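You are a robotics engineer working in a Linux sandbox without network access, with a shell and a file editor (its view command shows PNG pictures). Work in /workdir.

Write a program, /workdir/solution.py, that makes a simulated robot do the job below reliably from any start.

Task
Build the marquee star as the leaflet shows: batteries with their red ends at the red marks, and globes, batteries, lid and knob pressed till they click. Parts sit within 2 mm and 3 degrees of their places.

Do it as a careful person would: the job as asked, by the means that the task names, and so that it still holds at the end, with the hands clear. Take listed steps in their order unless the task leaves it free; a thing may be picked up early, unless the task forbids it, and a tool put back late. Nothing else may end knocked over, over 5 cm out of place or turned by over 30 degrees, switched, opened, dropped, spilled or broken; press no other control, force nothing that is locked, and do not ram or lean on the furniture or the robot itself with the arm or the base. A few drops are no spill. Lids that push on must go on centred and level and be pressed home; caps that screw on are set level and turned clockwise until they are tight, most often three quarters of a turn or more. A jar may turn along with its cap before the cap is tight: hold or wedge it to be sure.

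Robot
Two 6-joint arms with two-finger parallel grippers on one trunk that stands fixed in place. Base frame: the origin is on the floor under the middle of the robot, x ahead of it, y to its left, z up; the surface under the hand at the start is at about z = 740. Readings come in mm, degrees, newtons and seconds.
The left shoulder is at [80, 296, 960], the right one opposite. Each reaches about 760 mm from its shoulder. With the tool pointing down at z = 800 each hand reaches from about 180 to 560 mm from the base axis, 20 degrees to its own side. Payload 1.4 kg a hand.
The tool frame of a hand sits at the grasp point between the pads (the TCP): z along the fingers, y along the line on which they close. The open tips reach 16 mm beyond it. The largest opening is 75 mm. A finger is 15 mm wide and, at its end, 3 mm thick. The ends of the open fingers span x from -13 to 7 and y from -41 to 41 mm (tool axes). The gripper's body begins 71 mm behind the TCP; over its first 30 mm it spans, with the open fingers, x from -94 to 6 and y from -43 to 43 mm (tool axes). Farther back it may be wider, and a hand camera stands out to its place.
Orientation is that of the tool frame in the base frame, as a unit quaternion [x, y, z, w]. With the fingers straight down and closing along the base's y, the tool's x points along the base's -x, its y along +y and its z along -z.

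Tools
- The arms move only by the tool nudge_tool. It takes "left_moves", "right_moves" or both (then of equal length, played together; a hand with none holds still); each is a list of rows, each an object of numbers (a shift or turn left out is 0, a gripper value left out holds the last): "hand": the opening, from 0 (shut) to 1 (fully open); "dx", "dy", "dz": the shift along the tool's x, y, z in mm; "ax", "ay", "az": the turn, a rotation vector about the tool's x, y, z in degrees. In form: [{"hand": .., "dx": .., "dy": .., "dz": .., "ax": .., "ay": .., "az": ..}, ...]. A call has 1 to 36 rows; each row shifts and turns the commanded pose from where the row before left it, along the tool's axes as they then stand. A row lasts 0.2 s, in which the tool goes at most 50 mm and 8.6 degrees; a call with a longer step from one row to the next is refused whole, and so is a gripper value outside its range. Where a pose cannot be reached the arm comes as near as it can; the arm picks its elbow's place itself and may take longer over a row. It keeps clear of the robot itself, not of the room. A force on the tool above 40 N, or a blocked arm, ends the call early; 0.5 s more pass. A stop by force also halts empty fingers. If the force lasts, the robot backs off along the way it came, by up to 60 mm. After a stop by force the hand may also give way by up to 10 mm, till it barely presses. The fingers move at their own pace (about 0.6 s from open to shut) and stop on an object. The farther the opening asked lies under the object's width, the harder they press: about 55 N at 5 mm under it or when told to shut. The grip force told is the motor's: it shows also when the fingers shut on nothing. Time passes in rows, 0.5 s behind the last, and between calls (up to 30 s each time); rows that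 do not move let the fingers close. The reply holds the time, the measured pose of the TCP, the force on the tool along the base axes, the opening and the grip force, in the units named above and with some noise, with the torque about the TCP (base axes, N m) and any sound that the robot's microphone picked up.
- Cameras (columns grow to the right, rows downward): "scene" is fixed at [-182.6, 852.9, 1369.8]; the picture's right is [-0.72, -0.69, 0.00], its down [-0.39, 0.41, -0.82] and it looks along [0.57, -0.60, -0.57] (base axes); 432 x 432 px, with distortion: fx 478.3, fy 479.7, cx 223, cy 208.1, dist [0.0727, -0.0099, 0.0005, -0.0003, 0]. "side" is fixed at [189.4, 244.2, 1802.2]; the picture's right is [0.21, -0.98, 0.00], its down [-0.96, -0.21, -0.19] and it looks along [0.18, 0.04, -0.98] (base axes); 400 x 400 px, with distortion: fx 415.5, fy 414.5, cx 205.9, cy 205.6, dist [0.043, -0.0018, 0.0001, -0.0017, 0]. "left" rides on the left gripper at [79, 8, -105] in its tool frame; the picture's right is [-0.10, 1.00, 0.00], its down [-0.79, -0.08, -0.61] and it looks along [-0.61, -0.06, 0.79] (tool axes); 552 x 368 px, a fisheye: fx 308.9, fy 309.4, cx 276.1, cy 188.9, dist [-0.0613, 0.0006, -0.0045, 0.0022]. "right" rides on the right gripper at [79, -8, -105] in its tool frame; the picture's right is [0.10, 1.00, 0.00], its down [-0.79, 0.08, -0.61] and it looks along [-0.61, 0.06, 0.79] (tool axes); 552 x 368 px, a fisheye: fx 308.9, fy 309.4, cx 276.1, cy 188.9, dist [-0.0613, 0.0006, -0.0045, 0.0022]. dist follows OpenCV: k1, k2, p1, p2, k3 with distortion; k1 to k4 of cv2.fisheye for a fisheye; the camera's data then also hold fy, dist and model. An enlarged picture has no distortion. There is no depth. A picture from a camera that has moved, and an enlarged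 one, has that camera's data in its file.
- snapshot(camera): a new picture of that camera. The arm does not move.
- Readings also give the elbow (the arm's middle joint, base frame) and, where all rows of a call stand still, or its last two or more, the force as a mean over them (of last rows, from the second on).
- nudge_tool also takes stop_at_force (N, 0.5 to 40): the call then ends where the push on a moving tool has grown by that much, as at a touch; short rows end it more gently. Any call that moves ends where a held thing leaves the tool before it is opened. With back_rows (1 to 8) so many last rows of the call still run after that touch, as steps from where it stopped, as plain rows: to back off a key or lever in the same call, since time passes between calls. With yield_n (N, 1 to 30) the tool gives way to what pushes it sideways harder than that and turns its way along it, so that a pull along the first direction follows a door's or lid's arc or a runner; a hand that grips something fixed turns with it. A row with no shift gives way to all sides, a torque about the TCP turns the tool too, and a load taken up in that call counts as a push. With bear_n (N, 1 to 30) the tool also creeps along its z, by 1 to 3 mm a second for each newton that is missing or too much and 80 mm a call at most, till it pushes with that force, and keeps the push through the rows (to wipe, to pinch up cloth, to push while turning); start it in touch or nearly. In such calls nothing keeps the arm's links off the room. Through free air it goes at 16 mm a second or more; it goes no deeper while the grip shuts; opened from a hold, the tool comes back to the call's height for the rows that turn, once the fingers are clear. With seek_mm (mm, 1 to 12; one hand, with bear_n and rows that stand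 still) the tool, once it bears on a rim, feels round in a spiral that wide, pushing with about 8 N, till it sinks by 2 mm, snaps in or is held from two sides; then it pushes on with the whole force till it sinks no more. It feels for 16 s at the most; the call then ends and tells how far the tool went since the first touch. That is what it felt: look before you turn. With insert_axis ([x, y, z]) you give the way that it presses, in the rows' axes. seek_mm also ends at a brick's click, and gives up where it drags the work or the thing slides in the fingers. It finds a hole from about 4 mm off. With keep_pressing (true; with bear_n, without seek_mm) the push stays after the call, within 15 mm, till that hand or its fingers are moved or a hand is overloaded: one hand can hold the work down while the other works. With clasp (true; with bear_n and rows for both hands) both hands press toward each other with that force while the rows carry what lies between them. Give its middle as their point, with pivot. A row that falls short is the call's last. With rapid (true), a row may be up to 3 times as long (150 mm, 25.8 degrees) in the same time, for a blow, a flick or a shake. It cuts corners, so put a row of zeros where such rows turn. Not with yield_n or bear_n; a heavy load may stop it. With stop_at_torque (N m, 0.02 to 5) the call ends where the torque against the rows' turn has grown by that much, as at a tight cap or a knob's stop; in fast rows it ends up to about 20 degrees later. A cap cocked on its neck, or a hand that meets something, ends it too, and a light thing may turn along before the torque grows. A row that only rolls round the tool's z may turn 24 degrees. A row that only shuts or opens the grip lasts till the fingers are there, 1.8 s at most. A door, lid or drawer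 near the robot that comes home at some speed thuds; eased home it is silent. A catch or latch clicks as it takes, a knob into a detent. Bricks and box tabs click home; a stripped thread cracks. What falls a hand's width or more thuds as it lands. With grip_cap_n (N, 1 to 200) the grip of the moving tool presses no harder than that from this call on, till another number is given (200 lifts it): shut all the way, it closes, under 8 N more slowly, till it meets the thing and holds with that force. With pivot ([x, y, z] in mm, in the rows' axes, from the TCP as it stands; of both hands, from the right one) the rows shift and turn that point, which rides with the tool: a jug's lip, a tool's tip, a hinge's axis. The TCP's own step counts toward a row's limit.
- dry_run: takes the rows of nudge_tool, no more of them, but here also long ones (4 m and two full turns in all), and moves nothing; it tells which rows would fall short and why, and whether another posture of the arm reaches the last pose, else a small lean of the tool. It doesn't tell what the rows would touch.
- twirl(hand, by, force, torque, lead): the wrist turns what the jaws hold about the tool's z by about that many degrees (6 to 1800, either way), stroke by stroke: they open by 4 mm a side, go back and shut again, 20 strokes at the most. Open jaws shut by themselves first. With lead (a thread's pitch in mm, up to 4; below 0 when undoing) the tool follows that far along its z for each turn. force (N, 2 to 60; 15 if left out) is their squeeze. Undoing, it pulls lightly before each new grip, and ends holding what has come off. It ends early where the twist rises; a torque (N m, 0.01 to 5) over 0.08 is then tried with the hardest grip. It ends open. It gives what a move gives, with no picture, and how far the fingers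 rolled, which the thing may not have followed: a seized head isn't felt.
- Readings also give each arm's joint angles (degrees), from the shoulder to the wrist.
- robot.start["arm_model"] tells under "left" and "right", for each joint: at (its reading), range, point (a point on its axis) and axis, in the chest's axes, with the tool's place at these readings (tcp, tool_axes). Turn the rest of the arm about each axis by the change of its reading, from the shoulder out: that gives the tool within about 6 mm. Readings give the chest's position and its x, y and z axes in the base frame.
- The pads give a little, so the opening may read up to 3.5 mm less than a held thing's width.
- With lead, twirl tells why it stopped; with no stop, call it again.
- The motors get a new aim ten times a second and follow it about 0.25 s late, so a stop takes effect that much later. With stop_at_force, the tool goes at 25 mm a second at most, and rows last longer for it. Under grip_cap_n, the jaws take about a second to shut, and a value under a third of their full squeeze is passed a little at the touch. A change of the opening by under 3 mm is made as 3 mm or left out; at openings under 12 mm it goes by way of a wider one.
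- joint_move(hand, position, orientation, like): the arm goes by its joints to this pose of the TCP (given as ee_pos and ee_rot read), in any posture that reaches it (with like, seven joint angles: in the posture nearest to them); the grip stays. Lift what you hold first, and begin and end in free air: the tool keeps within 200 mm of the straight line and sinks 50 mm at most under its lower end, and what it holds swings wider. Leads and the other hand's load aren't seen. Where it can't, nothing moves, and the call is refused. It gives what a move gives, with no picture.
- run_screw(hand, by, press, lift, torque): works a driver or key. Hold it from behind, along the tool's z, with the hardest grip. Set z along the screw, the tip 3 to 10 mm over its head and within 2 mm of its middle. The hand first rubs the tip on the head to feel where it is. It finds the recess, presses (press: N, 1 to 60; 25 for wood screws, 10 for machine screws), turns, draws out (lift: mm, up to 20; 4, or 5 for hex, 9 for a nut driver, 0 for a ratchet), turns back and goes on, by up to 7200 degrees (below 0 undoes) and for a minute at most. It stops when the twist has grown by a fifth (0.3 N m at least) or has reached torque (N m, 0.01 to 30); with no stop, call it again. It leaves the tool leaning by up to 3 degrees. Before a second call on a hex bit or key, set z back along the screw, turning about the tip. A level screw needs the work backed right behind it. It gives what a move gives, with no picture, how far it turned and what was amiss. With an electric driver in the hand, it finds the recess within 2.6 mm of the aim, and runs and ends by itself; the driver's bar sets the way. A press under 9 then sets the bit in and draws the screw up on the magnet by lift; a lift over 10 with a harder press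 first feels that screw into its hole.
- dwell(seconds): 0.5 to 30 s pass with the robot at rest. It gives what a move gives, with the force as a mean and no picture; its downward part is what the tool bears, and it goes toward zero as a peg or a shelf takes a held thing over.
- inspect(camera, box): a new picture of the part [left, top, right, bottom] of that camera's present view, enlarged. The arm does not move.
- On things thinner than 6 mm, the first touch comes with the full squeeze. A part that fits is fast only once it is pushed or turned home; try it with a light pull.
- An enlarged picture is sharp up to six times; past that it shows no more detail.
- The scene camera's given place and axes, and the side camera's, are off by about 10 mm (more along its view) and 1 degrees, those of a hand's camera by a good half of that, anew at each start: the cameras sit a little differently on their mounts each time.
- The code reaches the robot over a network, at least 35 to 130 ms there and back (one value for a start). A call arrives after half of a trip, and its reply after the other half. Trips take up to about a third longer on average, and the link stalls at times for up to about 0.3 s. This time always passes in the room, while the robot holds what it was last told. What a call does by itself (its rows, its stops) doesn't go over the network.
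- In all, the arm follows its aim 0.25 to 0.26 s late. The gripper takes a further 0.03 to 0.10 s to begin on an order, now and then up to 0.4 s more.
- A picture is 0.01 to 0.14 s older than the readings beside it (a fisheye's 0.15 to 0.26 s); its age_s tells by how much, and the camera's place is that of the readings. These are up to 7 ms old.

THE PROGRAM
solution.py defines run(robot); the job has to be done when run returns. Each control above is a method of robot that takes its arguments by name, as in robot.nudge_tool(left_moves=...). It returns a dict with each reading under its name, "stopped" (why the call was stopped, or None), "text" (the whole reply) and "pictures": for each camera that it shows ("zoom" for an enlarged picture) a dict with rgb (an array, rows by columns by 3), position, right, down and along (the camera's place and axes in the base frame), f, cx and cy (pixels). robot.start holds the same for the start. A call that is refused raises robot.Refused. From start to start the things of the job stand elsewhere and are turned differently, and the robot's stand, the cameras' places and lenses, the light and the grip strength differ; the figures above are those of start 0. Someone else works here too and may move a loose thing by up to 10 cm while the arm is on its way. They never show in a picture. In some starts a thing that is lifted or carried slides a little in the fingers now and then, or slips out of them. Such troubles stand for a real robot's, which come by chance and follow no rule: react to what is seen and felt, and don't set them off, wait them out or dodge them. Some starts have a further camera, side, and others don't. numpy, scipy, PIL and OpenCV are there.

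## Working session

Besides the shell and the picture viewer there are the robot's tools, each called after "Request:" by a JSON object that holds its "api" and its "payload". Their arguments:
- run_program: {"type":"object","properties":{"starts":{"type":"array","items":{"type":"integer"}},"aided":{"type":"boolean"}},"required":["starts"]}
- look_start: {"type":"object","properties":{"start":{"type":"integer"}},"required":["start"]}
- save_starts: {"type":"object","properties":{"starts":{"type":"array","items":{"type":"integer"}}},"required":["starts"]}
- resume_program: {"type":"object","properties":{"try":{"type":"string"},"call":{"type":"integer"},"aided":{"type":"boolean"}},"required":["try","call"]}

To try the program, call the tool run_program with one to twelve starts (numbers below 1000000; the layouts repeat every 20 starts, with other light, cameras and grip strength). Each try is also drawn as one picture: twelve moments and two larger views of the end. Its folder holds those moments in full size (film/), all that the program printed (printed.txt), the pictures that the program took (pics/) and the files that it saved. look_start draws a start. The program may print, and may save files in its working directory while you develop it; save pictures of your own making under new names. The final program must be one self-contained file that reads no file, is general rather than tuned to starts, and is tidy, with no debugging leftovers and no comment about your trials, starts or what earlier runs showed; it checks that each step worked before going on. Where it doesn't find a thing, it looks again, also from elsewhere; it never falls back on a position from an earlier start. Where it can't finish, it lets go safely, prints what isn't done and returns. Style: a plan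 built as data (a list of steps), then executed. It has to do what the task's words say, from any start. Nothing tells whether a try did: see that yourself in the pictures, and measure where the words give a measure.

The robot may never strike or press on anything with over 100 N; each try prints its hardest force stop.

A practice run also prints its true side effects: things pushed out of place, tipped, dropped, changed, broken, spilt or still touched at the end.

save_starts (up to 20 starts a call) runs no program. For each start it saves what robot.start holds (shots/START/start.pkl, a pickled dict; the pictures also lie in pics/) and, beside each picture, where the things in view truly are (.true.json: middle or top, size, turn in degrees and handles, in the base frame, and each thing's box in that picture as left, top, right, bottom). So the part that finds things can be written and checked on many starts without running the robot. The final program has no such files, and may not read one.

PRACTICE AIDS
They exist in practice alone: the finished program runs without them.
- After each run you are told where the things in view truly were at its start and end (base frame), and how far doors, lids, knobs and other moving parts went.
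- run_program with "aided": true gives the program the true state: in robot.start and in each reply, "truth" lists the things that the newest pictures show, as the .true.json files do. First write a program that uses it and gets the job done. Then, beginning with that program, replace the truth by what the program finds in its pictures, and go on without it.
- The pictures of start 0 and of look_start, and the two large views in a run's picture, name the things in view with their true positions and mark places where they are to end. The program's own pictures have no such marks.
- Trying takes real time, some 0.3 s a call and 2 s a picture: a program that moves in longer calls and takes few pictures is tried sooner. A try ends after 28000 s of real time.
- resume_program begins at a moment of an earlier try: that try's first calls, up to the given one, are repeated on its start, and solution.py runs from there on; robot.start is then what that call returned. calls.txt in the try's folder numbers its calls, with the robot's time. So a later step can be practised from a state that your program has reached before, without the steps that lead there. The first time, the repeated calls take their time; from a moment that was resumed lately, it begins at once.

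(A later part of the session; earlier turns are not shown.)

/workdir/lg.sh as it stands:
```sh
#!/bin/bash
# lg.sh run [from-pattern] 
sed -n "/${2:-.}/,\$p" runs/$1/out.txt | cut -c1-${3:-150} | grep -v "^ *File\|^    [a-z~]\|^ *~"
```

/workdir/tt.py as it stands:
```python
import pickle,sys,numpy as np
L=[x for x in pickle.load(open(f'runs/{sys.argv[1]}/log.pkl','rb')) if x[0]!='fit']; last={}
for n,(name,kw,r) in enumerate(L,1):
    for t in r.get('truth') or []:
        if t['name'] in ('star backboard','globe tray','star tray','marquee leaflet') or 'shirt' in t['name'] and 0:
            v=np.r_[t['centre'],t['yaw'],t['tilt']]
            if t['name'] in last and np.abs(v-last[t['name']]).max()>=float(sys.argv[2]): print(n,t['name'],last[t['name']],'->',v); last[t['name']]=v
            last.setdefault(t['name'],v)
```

View /workdir/v/b.png

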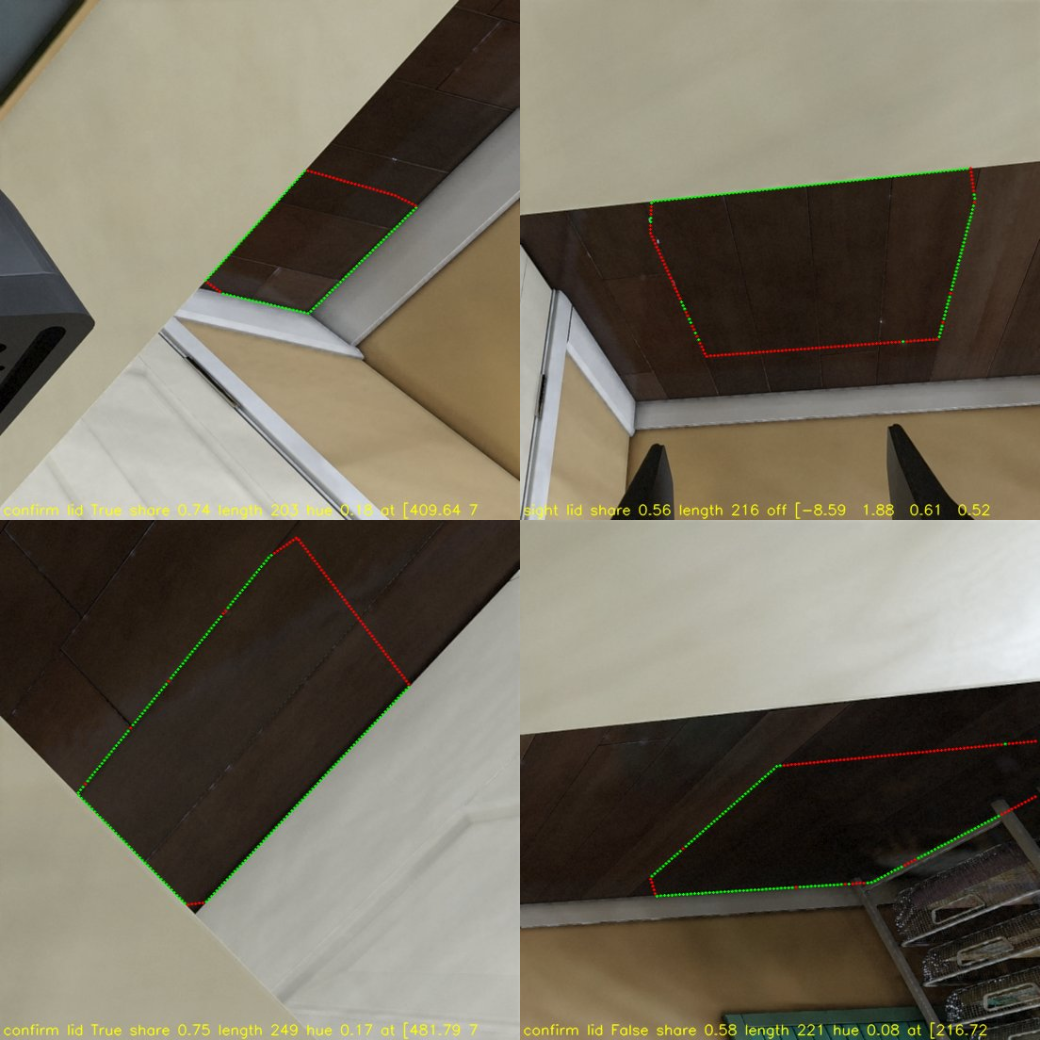

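View /workdir/v/a.png

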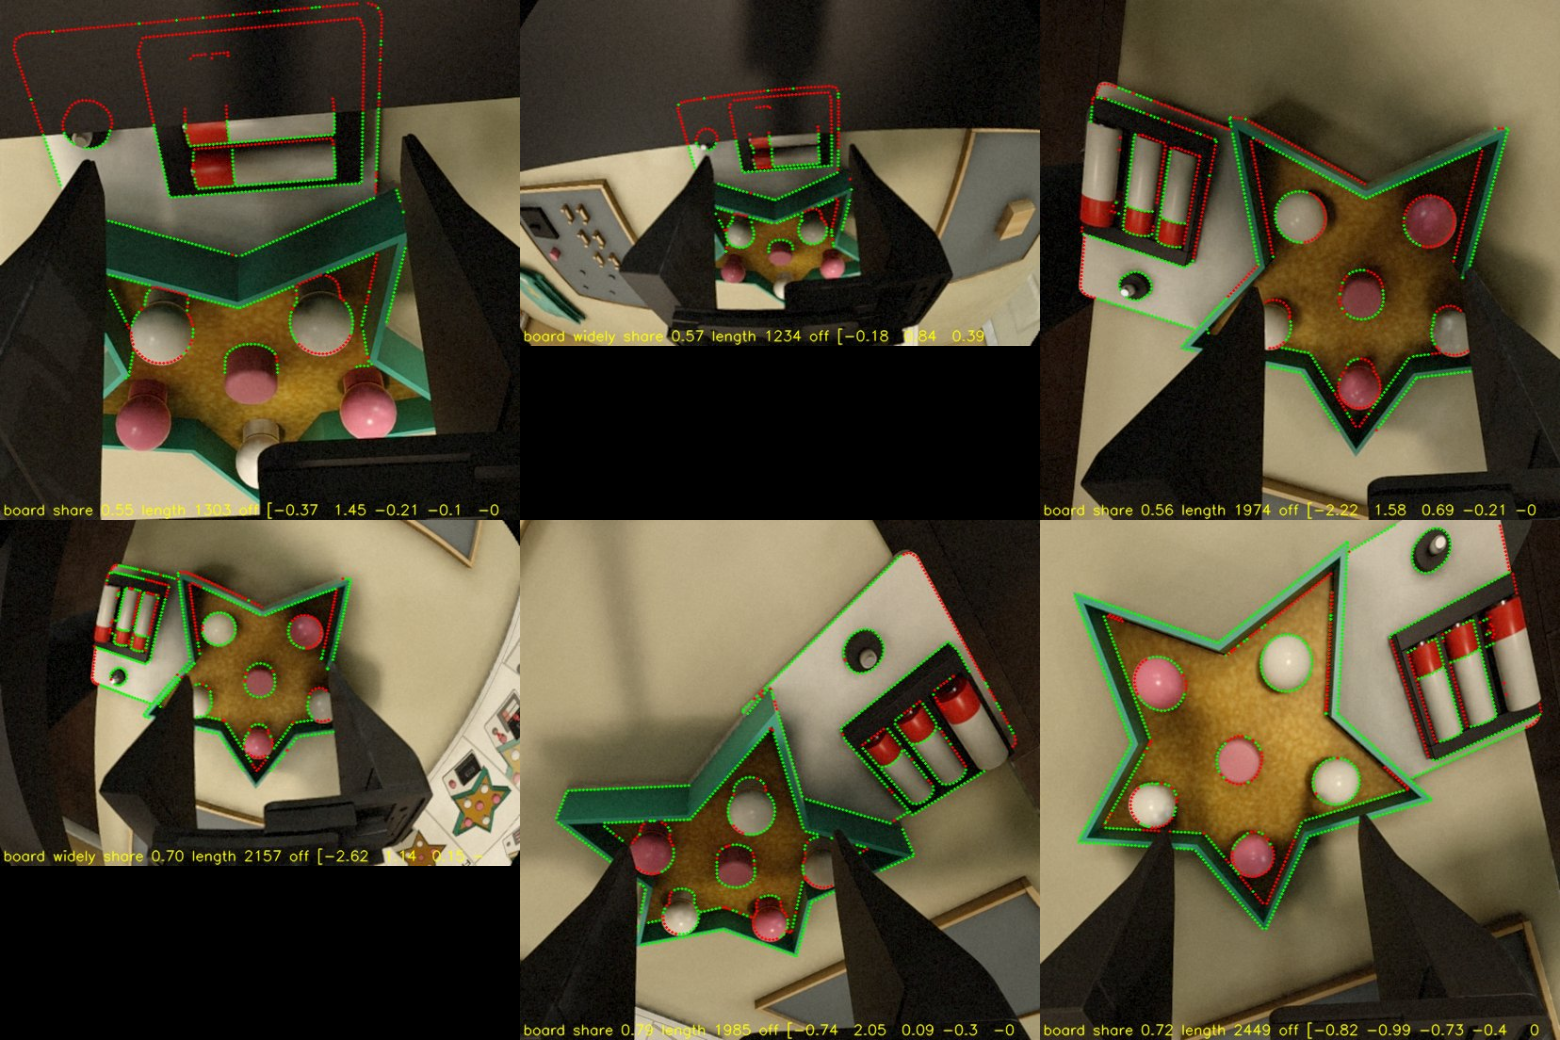

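```bash
cd /workdir && ./lg.sh 030_start56 "DONE 10" 190 | head -70; ./lg.sh 030_start21 "DONE 10" 190 | head -50
```

```text
 509 1174.7 DONE 10 battery lid
 510 1175.8 CHECKPOINT c11
 510 1175.8 LEG dimmer knob: right cost 0.7 last True w 18 take [ 316.25 -212.5   768.43] z [-0.15 -0.25 -0.96] put [227.26 113.75 773.07] z [-0.27  0.15 -0.95]
 513 1185.2 sight knob share 1.00 length 44 off [ 0.2  -0.53 -0.97 -0.79  0.61 -0.32] at [ 314.66 -216.14  745.03] axis [ 0. -0.  1.] error 1.0 hue 0.04 [f145]
 513 1185.2 take changes by [-0.09 -0.45  0.05 -0.03  1.04 -0.01] cost 3.3
 514 1188.7    settle 0 [-1.76  0.03 -0.49] turn 0.55
 515 1191.6    settle 1 [ 0.57 -0.62 -0.4 ] turn 0.24
 516 1193.4 gripped width 16.2 for 18 miss [-0.19 -1.25 -0.8 ] force [-0.88 -0.86  1.82]
 517 1196.0 lifted width 16.2 force [-1.  -0.3 -0.9]
 519 1202.0 board share 0.93 length 1242 off [-0.04 -1.33 -0.28 -0.27 -0.28 -0.14] [f146]
 520 1202.0 held knob share 0.87 length 41 off [ 0.21  0.25  0.42 -0.08 -0.78 -0.04] in tool [-3.35 -0.   21.56] [f147]
 520 1202.0 put changes by [ 2.03 -0.67  0.43  0.24  0.45  0.08] cost 3.4 miss [ 2.2  -0.38 40.42] turn 0.9 lead [-0.55 -0.29  0.  ]
 521 1205.3    settle 0 [-0.66  0.22  0.61] turn 0.49
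 522 1205.3 held knob share 0.89 length 40 off [-0.01 -0.06 -0.   -0.24  0.1   0.01] in tool [-3.3  -0.02 21.59] [f148]
 522 1205.3 put changes by [ 0.05  0.01 -0.01 -0.03 -0.25 -0.01] cost 3.3 miss [-0.71  0.22 13.61] turn 0.7 lead [-0.55 -0.29  0.  ]
 523 1207.2 down miss [-0.68  0.01  6.68] force [ 0.2 -1.6  4.7]
 524 1208.8 bear 4 z 757.6 ceiling 757.6 force [-0.88 -1.    6.15]
 525 1210.1 relaxed miss [ 1.03 -0.68  7.23] force [-0.14  0.26  0.63]
 527 1211.7 board share 0.90 length 1136 off [ 0.82  2.42  1.46 -0.2   0.05 -0.24] [f149]
 528 1211.7 held knob share 0.82 length 40 off [-0.03  0.02 -0.23 -0.62  0.15  0.01] in tool [-3.37  0.01 21.8 ] [f150]
 528 1211.7 put changes by [-0.47  0.56 -1.79 -0.48 -0.51 -0.16] cost 3.4 miss [-0.24 -0.85 15.7 ] turn 1.8 lead [-1.35  0.11  0.  ]
 529 1214.6    settle 0 [ 0.77 -0.42 -1.16] turn 0.14
 530 1217.4    settle 1 [-0.12 -0.74 -0.71] turn 0.20
 531 1217.4 held knob share 0.82 length 41 off [ 0.   -0.01 -0.01 -0.09  0.   -0.  ] in tool [-3.37  0.01 21.82] [f151]
 531 1217.4 put changes by [ 0.03 -0.01 -0.01 -0.04 -0.08 -0.01] cost 3.4 miss [-0.13 -0.75 12.28] turn 0.2 lead [-1.35  0.11  0.  ]
 532 1219.2 down miss [-0.68 -0.29  1.39] force [-0.3 -0.6  0.8]
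 533 1221.0 bear 4 z 750.3 ceiling 758.9 force [-0.33 -0.41  5.09]
 534 1222.8 bear 8 z 748.9 ceiling 758.9 force [ 0.33  0.37 10.66]
 535 1224.1 REPLY right hand out of reach, approached as far as the arm can: row 4 (row 4: the arm would meet the robot's body; short by 3.0 mm and 0.0 degrees)
 536 1225.9 relaxed miss [-0.17 -0.81 -1.63] force [0.79 0.92 1.18]
 539 1235.3 REPLY stopped in row 22 (right hand): the arm was blocked (arm near the robot's body); the commanded pose is now the measured one
dimmer knob: stopped in row 22 (right hand): the arm was blocked (arm near the robot's body); the commanded pose is now the measured one
 540 1237.8 REPLY right hand out of reach, approached as far as the arm can: row 9 (row 9: the arm would meet the robot's body; short by 3.0 mm and 0.0 degrees)
dimmer knob: the arm fell short
 541 1239.8 REPLY right hand out of reach, approached as far as the arm can: row 6 (row 6: the arm would meet the robot's body; short by 3.0 mm and 0.0 degrees)
dimmer knob: the arm fell short
 542 1241.9 REPLY right hand out of reach, approached as far as the arm can: row 7 (row 7: the arm would meet the robot's body; short by 3.0 mm and 0.0 degrees)
dimmer knob: the arm fell short
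 542 1241.9 LEG dimmer knob: right cost 0.4 last True w 18 take [223.58 113.68 774.34] z [-0.02  0.11 -0.99] put [224.89 114.45 775.98] z [-0.01  0.11 -0.99]
 543 1243.3 REPLY right hand out of reach, approached as far as the arm can: row 3 (row 3: the arm would meet the robot's body; short by 6.0 mm and 1.0 degrees)
dimmer knob: the arm fell short
 543 1243.3 LEG dimmer knob: left cost 0.4 last True w 18 take [226.21 115.15 774.1 ] z [-0.22 -0.01 -0.98] put [226.66 113.82 775.76] z [-0.14  0.15 -0.98]
 546 1254.1 sight knob share 0.91 length 59 off [ 0.33 -0.72  0.46 -1.13  1.9  -0.69] at [222.53 114.76 751.89] axis [ 0.03 -0.04  1.  ] error 0.0 hue 0.12 [f152]
 546 1254.1 take changes by [ 1.09 -0.22 -0.28  0.26 -0.71  0.06] cost 3.1
 547 1257.6    settle 0 [ 0.25 -0.49 -0.21] turn 0.22
 548 1259.4 gripped width 16.8 for 18 miss [ 0.45 -0.26 -0.29] force [ 0.67 -0.12  1.53]
 549 1262.0 lifted width 16.8 force [ 1.3  0.7 -0.8]
 551 1266.6 board share 0.84 length 1866 off [-0.18 -1.61 -0.58 -0.28 -0.08  0.6 ] [f153]
 552 1266.6 held knob share 0.95 length 44 off [ 0.33 -0.05 -0.48  0.09  0.35 -0.03] in tool [-2.24 -0.15 23.02] [f154]
 552 1266.6 put changes by [-0.12 -1.4   1.48  0.04 -0.34  0.01] cost 3.2 miss [ 0.25  1.09 40.36] turn 0.5 lead [-0.07  0.07  0.  ]
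 553 1269.9    settle 0 [ 1.04 -0.44  0.6 ] turn 0.19
 554 1272.5    settle 1 [ 0.28  0.57 -0.46] turn 0.14
 555 1272.5 held knob share 0.92 length 44 off [-0.01  0.03 -0.01  0.06  0.09  0.01] in tool [-2.23 -0.12 23.04] [f155]
 555 1272.5 put changes by [ 0.03 -0.   -0.01  0.06 -0.09  0.01] cost 3.2 miss [ 0.29  0.6  12.52] turn 0.1 lead [-0.07  0.07  0.  ]
 556 1274.4 down miss [ 0.23 -0.04  0.55] force [0.3 0.6 0.8]
 557 1275.5 bear 4 z 751.2 ceiling 757.1 force [-1.04  1.3   4.36]
 558 1276.9 bear 8 z 750.5 ceiling 757.1 force [-0.15  0.03  8.41]
 559 1278.3 bear 13 z 749.7 ceiling 757.1 force [ 0.06 -0.82 12.75]
 560 1279.6 REPLY heard: snap
 560 1279.6 bear 18 z 748.2 ceiling 757.1 force [ 0.76 -1.15 16.49]
 561 1281.0 relaxed miss [ 0.75  0.04 -0.69] force [ 0.19 -0.91  0.33]
 563 1285.3 DONE 11 dimmer knob
 564 1286.4 CHECKPOINT c12
real 2100.5163180828094 cpu 163.603958653
 399  951.1 DONE 10 battery lid
 400  952.1 CHECKPOINT c11
 400  952.1 LEG dimmer knob: right cost 0.4 last True w 18 take [ 263.5  -263.01  768.74] z [-0.15  0.12 -0.98] put [221.47 128.25 774.99] z [-0.17  0.12 -0.98]
 402  958.1 sight knob share 1.00 length 41 off [-0.62  0.01 -2.46  0.44  0.63 -0.96] at [ 260.96 -261.49  743.53] axis [ 0. -0.  1.] error 2.5 hue 0.07 [f128]
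 402  958.1 take changes by [ 0.22 -0.41  0.07 -0.05  0.59 -0.01] cost 3.1
 403  961.5    settle 0 [-0.33  0.45 -0.02] turn 0.23
 404  963.3 gripped width 16.8 for 18 miss [-0.33  0.42 -0.11] force [ 0.14 -0.39  1.62]
 405  965.8 lifted width 16.8 force [-0.2  0.  -1.2]
 407  971.8 board share 0.92 length 1254 off [-0.22 -0.72  0.22 -0.2   0.2   0.32] [f129]
 408  971.8 held knob share 0.91 length 41 off [ 0.35 -0.01 -0.7  -0.22 -0.02 -0.03] in tool [-3.04  0.14 23.28] [f130]
 408  971.8 put changes by [ 1.13 -1.74  0.18 -0.8   0.24 -0.17] cost 3.2 miss [ 2.78  0.65 41.21] turn 0.8 lead [-0.51 -0.27  0.  ]
 409  975.2    settle 0 [ 0.05 -0.81 -0.44] turn 0.20
 410  978.0    settle 1 [ 0.32 -0.25 -0.64] turn 0.32
 411  978.0 held knob share 0.80 length 41 off [ 0.04 -0.   -0.02 -0.06 -0.05 -0.01] in tool [-3.07  0.16 23.29] [f131]
 411  978.0 put changes by [ 0.01 -0.03 -0.01 -0.02  0.08 -0.  ] cost 3.2 miss [ 0.36 -0.25 12.34] turn 0.4 lead [-0.51 -0.27  0.  ]
 412  979.8 down miss [-0.05  0.18  0.29] force [ 0.4 -0.3  0. ]
 413  981.5 bear 4 z 751.0 ceiling 757.5 force [1.   0.49 6.78]
 414  983.3 bear 8 z 749.9 ceiling 757.5 force [ 0.63  0.19 11.53]
 415  984.2 REPLY right hand out of reach, approached as far as the arm can: row 2 (row 2: the arm would meet the robot's body; short by 5.0 mm and 1.0 degrees)
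 416  985.8 relaxed miss [0.9  0.56 0.28] force [0.66 0.97 0.14]
 421 1001.6 board share 0.76 length 1576 off [ 2.72  1.   -0.96 -0.43 -0.44 -0.04] [f132]
 422 1001.6 check knob share 0.86 length 61 off [-0.09 -0.36  0.33  0.37 -0.53  0.07] [f133]
 423 1003.8 REPLY left hand out of reach, approached as far as the arm can: row 6 (row 6: the arm would meet the robot's body; short by 7.0 mm and 0.0 degrees)
dimmer knob: the arm fell short
 425 1006.5 board share 0.76 length 1556 off [-0.05  0.02 -0.79 -0.56 -0.33 -0.01] [f134]
 426 1006.5 check knob share 0.81 length 62 off [ 0.06 -0.2   0.13  0.35 -0.64  0.12] [f135]
 426 1006.5 DONE 11 dimmer knob
 427 1008.0 CHECKPOINT c12
real 1679.6798958778381 cpu 156.921769488
```

```bash
cd /workdir && for s in 33 36 56 16; do python3 tt.py 030_start$s 2; done; grep -h "confirm lid True" runs/02[5-9]*/out.txt runs/030*/out.txt | awk '{print $7, $9, $11, $13,$14,$15,$16}' | sort | uniq | head -70
```

```text
111 star backboard [355. 201. 751. -89.   0.] -> [311. 171. 751. -90.   0.]
391 star backboard [311. 171. 751. -90.   0.] -> [324. 169. 751. -90.   0.]
73 star backboard [296. 168. 751. -91.   0.] -> [340. 207. 751. -88.   0.]
359 star backboard [296. 168. 751. -91.   0.] -> [322. 166. 751. -87.   0.]
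301 star backboard [296. 168. 751. -91.   0.] -> [321. 166. 751. -87.   0.]
0.74 151 0.10 [ 316.39 -186.4 744.08]
0.74 203 0.18 [409.64 781.61 738.78] [f025]
0.74 205 0.18 [408.57 779.3 739.84] [f025]
0.75 246 0.17 [481.52 783.97 744.35] [f134]
0.75 247 0.17 [481.45 783.94 744.39] [f133]
0.75 249 0.17 [481.79 784.4 743.37] [f129]
0.75 249 0.17 [481.91 784.47 743.37] [f132]
0.75 249 0.17 [482.33 784.71 743.58] [f143]
0.75 249 0.18 [482.27 784.67 743.6 ]
0.75 249 0.18 [482.44 784.76 743.77] [f147]
0.75 250 0.17 [482.03 784.52 743.43] [f135]
0.75 250 0.18 [482.35 784.72 743.83] [f146]
0.76 200 0.28 [416.37 776.64 738.35] [f026]
0.76 246 0.17 [481.85 784.12 744.72] [f144]
0.76 247 0.17 [481.37 783.89 744.34] [f130]
0.76 247 0.17 [482.06 784.25 744.94] [f151]
0.76 248 0.17 [482.51 784.79 743.71] [f148]
0.76 249 0.17 [481.87 784.45 743.35] [f131]
0.76 249 0.17 [482.07 784.56 743.7 ]
0.76 249 0.18 [482.03 784.53 743.69] [f138]
0.76 249 0.18 [482.18 784.62 743.59] [f140]
0.76 249 0.18 [482.36 784.72 743.72] [f145]
0.76 250 0.17 [482.12 784.57 743.44] [f137]
0.76 250 0.17 [482.24 784.63 743.6 ]
0.76 250 0.17 [482.51 784.8 743.89] [f150]
0.77 249 0.17 [482.05 784.53 743.48] [f136]
0.77 250 0.18 [482.42 784.74 743.99] [f149]
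0.80 163 0.12 [ 332.73 -246.91 744.24]
0.80 254 0.07 [402. -42.39 745.02] [f042]
0.83 222 0.03 [ 317.61 -198.33 746.96]
0.84 220 0.07 [ 353.61 -132.08 745.04]
0.87 172 0.05 [ 309.49 -149.09 745.81]
0.91 226 0.04 [356.81 -42.54 750.37] [f043]
0.93 128 0.04 [ 357.52 -223.23 744.24]
0.95 245 0.09 [ 360.1 -220.23 747.56]
0.96 170 0.07 [356.64 -41.73 743.34] [f039]
0.96 249 0.05 [ 408.36 -233.56 747.21]
0.98 122 0.09 [ 413.14 -104.43 744.14]
0.98 123 0.10 [ 413.08 -104.96 743.81]
0.99 125 0.03 [ 360.57 -183.58 743.75]
0.99 137 0.09 [ 357.49 -219.6 744.14]
0.99 152 0.08 [ 312.74 -166.14 747.46]
0.99 153 0.06 [ 244.31 -189.09 744.28]
0.99 182 0.04 [373.42 -92.41 746.65] [f025]
0.99 182 0.07 [ 244.13 -188.86 744.23]
0.99 198 0.14 [ 315.33 -187.06 747.15]
1.00 123 0.03 [ 360.7 -183.68 743.3
1.00 168 0.16 [380.3 -40.48 743.88] [f034]
1.00 184 0.06 [257.5 -95.39 745.11] [f051]
1.00 184 0.10 [ 353.32 -131.04 742.51]
1.00 185 0.06 [ 359.43 -293.99 744.63]
1.00 195 0.09 [ 301.41 -144.23 744.79]
1.00 242 0.02 [ 407.23 -234.91 746.44]
1.00 245 0.07 [ 406.96 -264.74 742.02]
1.00 249 0.05 [ 314.72 -200.03 743.21]
1.00 255 0.04 [ 269.46 -143.22 746.2
1.00 256 0.08 [ 270.92 -143.79 746.46]
```

```bash
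cd /workdir && cat build.py dev/harness.py dev/x1.py; ls dev; for d in runs/02[89]* runs/030*; do echo -n "$(basename $d):$(grep -c 'heard:.*snap' $d/out.txt) "; done
```

```text
import sys,glob,base64,pickle
s=''.join(open(f).read() for f in sorted(glob.glob('dev/m[0-9]*.py')))
if len(sys.argv)>1:
    s+=open('dev/harness.py').read()+open(f'dev/{sys.argv[1]}.py').read()
    raws=[open(f'runs/{f}.pkl','rb').read() for f in sys.argv[2:]]
    s+=f'\n_STATE={[base64.b64encode(raw) for raw in raws]!r}\n'
    for f,raw in zip(sys.argv[2:],raws): print(f,'resume at call',pickle.loads(raw)['calls'])
open('solution.py','w').write(s); compile(s,'solution.py','exec'); print(len(s.splitlines()),'lines')
import builtins,symtable
_t=symtable.symtable(s,'s','exec'); defs=set(dir(builtins))|{x.get_name() for x in _t.get_symbols() if x.is_assigned() or x.is_imported() or x.is_namespace()}
def walk(tb):
    for x in tb.get_symbols():
        if x.is_global() and x.is_referenced() and x.get_name() not in defs: print('UNDEFINED',x.get_name(),tb.get_name())
    for c in tb.get_children(): walk(c)
walk(_t)


# ---- dev harness
import builtins, pickle, time, traceback
np.set_printoptions(precision=2, suppress=True, linewidth=220)
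_out=open('out.txt','w'); _n=[0]; _log=[]; _t=[0.0]; _t0=time.time()
def print(*a): builtins.print(*a,file=_out,flush=True)
_run=run
def note(text, fit=None):
    tag=''
    if fit is not None and fit.length:
        view,camera=fit.shot; _n[0]+=1; tag=f' [f{_n[0]:03d}]'
        im=(255*(view.image/255.)**0.7).astype(np.uint8)[:,:,::-1].copy()
        for u,ok in zip(view.project(apply(inv(camera)@fit.place,fit.outline.points)),fit.good): cv2.circle(im,tuple(np.int32((u+.5)*8-4)),7,(0,255,0) if ok else (0,0,255),-1,cv2.LINE_AA,3)
        cv2.putText(im,text[:60],(3,im.shape[0]-6),cv2.FONT_HERSHEY_SIMPLEX,0.5,(0,255,255),1,cv2.LINE_AA)
        cv2.imwrite(f'f{_n[0]:03d}.jpg',im,[cv2.IMWRITE_JPEG_QUALITY,85])
        _log.append(('fit',dict(n=_n[0],text=text,camera=camera,place=fit.place,call=_calls[0]),None))
    print(f'{_calls[0]:4d} {_t[0]:6.1f} {text}{tag}')
_calls=[0]
class _Spy:
    def __init__(s,r): s._r=r; s.start=r.start; s.Refused=r.Refused
    def __getattr__(s,name):
        def f(**kw):
            r=getattr(s._r,name)(**kw); _calls[0]+=1; _t[0]=r.get('time_s',_t[0])
            _log.append((name,kw,{k:(v if k!='pictures' else {a:{c:d for c,d in b.items() if c!='rgb'}|dict(jpg=cv2.imencode('.jpg',b['rgb'],[cv2.IMWRITE_JPEG_QUALITY,95,cv2.IMWRITE_JPEG_SAMPLING_FACTOR,cv2.IMWRITE_JPEG_SAMPLING_FACTOR_444])[1]) for a,b in v.items()}) for k,v in r.items()}))
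            odd=[l for l in r['text'].split('\n') if not l.startswith(('time_s','left_','right_','chest','left j','right j')) and 'of its own' not in l]
            odd=[l for l in odd if not l.startswith(('truth','stops so far'))]
            if odd and name=='nudge_tool': note('REPLY '+' / '.join(odd))
            return r
        return f
_KINDS={k.name:k for k in [*STOCK,HOLDERS,STAND]}
def dump(bench,name='state'):
    bench.arms[0].robot.dwell(seconds=0.5)
    arms=[{k:v for k,v in vars(a).items() if k not in('robot','load','lens')}|dict(lens=vars(a.lens)|dict(image=None),load=a.load and (bench.things.index(a.load[0]),a.load[1])) for a in bench.arms]
    pickle.dump(dict(things=[(t.kind.name,t.place,t.seat) for t in bench.things],arms=arms,calls=_calls[0]),open(name+'.pkl','wb'))
    note(f'CHECKPOINT {name}')
def restore(robot):
    import base64
    sts=[pickle.loads(base64.b64decode(x)) for x in _STATE]; S=robot.start
    def off(st):
        if 'left_ee_pos' in S: return sum(norm(tool_at(d['name'],d['readings'])[:3,3]-S[d['name']+'_ee_pos']) for d in st['arms'])
        return min(norm((tool_at(d['name'],d['readings'])@d['told_mount'])[:3,3]-p['position']) for d in st['arms'] for p in S['pictures'].values())
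    st=min(sts,key=off); print('restored, off',off(st)); b=Builder.__new__(Builder); b.things=[]; b.lost=[]; b.arms=[]; b.cleared=True; b.unsearched={k:np.ones(len(SEARCH_GRID)) for k in STOCK}; _calls[0]=st['calls']
    for n,p,s in st['things']: t=Thing(_KINDS[n],p); t.seat=s; b.things.append(t)
    for d in st['arms']:
        a=Arm.__new__(Arm); a.trim=0.0; a.failures=[]; a.clicks=0; vars(a).update(d); a.robot=robot; a.lens=View.__new__(View); vars(a.lens).update(d['lens']); a.load=d['load'] and (b.things[d['load'][0]],d['load'][1]); b.arms.append(a)
    return b
def run(robot):
    try: main(_Spy(robot))
    except BaseException: print(traceback.format_exc()); builtins.print(traceback.format_exc().strip().split('\n')[-1])
    print('real',time.time()-_t0,'cpu',time.process_time())
    pickle.dump(_log,open('log.pkl','wb'))
def main(robot):
    if _STATE: b=restore(robot)
    else:
        b=Builder(robot); b.survey(); dump(b,'c0')
        for t in b.things: print(t.kind.name,t.position,'yaw %.0f'%heading(t.place[:3,0]),'axis',t.place[:3,2])
    todo=[s for s in PLAN if not any(norm(t.seat[:3,3]-s.seat[:3,3])<6 and t.kind is s.kind for t in b.seated())]
    try:
        while todo:
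            step=b.carry_out([s for s in todo if s.stage==todo[0].stage]); todo.remove(step); i=11-len(todo)
            note(f'DONE {i} {step.title}'); dump(b,f'c{i+1}')
    finally:
        b.withdraw()
    builtins.print('all steps done')
base.py
e1.py
e2.py
e3.py
e4.py
e5.py
e6.py
harness.py
m1_geom.py
m2_solids.py
m3_vision.py
m4_models.py
m5_kin.py
m6_world.py
m7_arm.py
m8_look.py
m9_build.py
shapes0.py
shapes1.py
x1.py
x2.py
x3.py
x4.py
x5.py
x6.py
028_start10:10 028_start2:10 028_start5:10 028_start7:10 028_start8:10 028_start9:10 029_start11:10 029_start12:7 029_start13:10 029_start14:10 029_start15:10 029_start16:7 029_start17:10 029_start18:10 029_start19:10 030_start12:10 030_start15:10 030_start16:8 030_start20:10 030_start21:9 030_start22:10 030_start23:10 030_start24:10 030_start25:10 030_start33:7 030_start36:10 030_start56:10 
```

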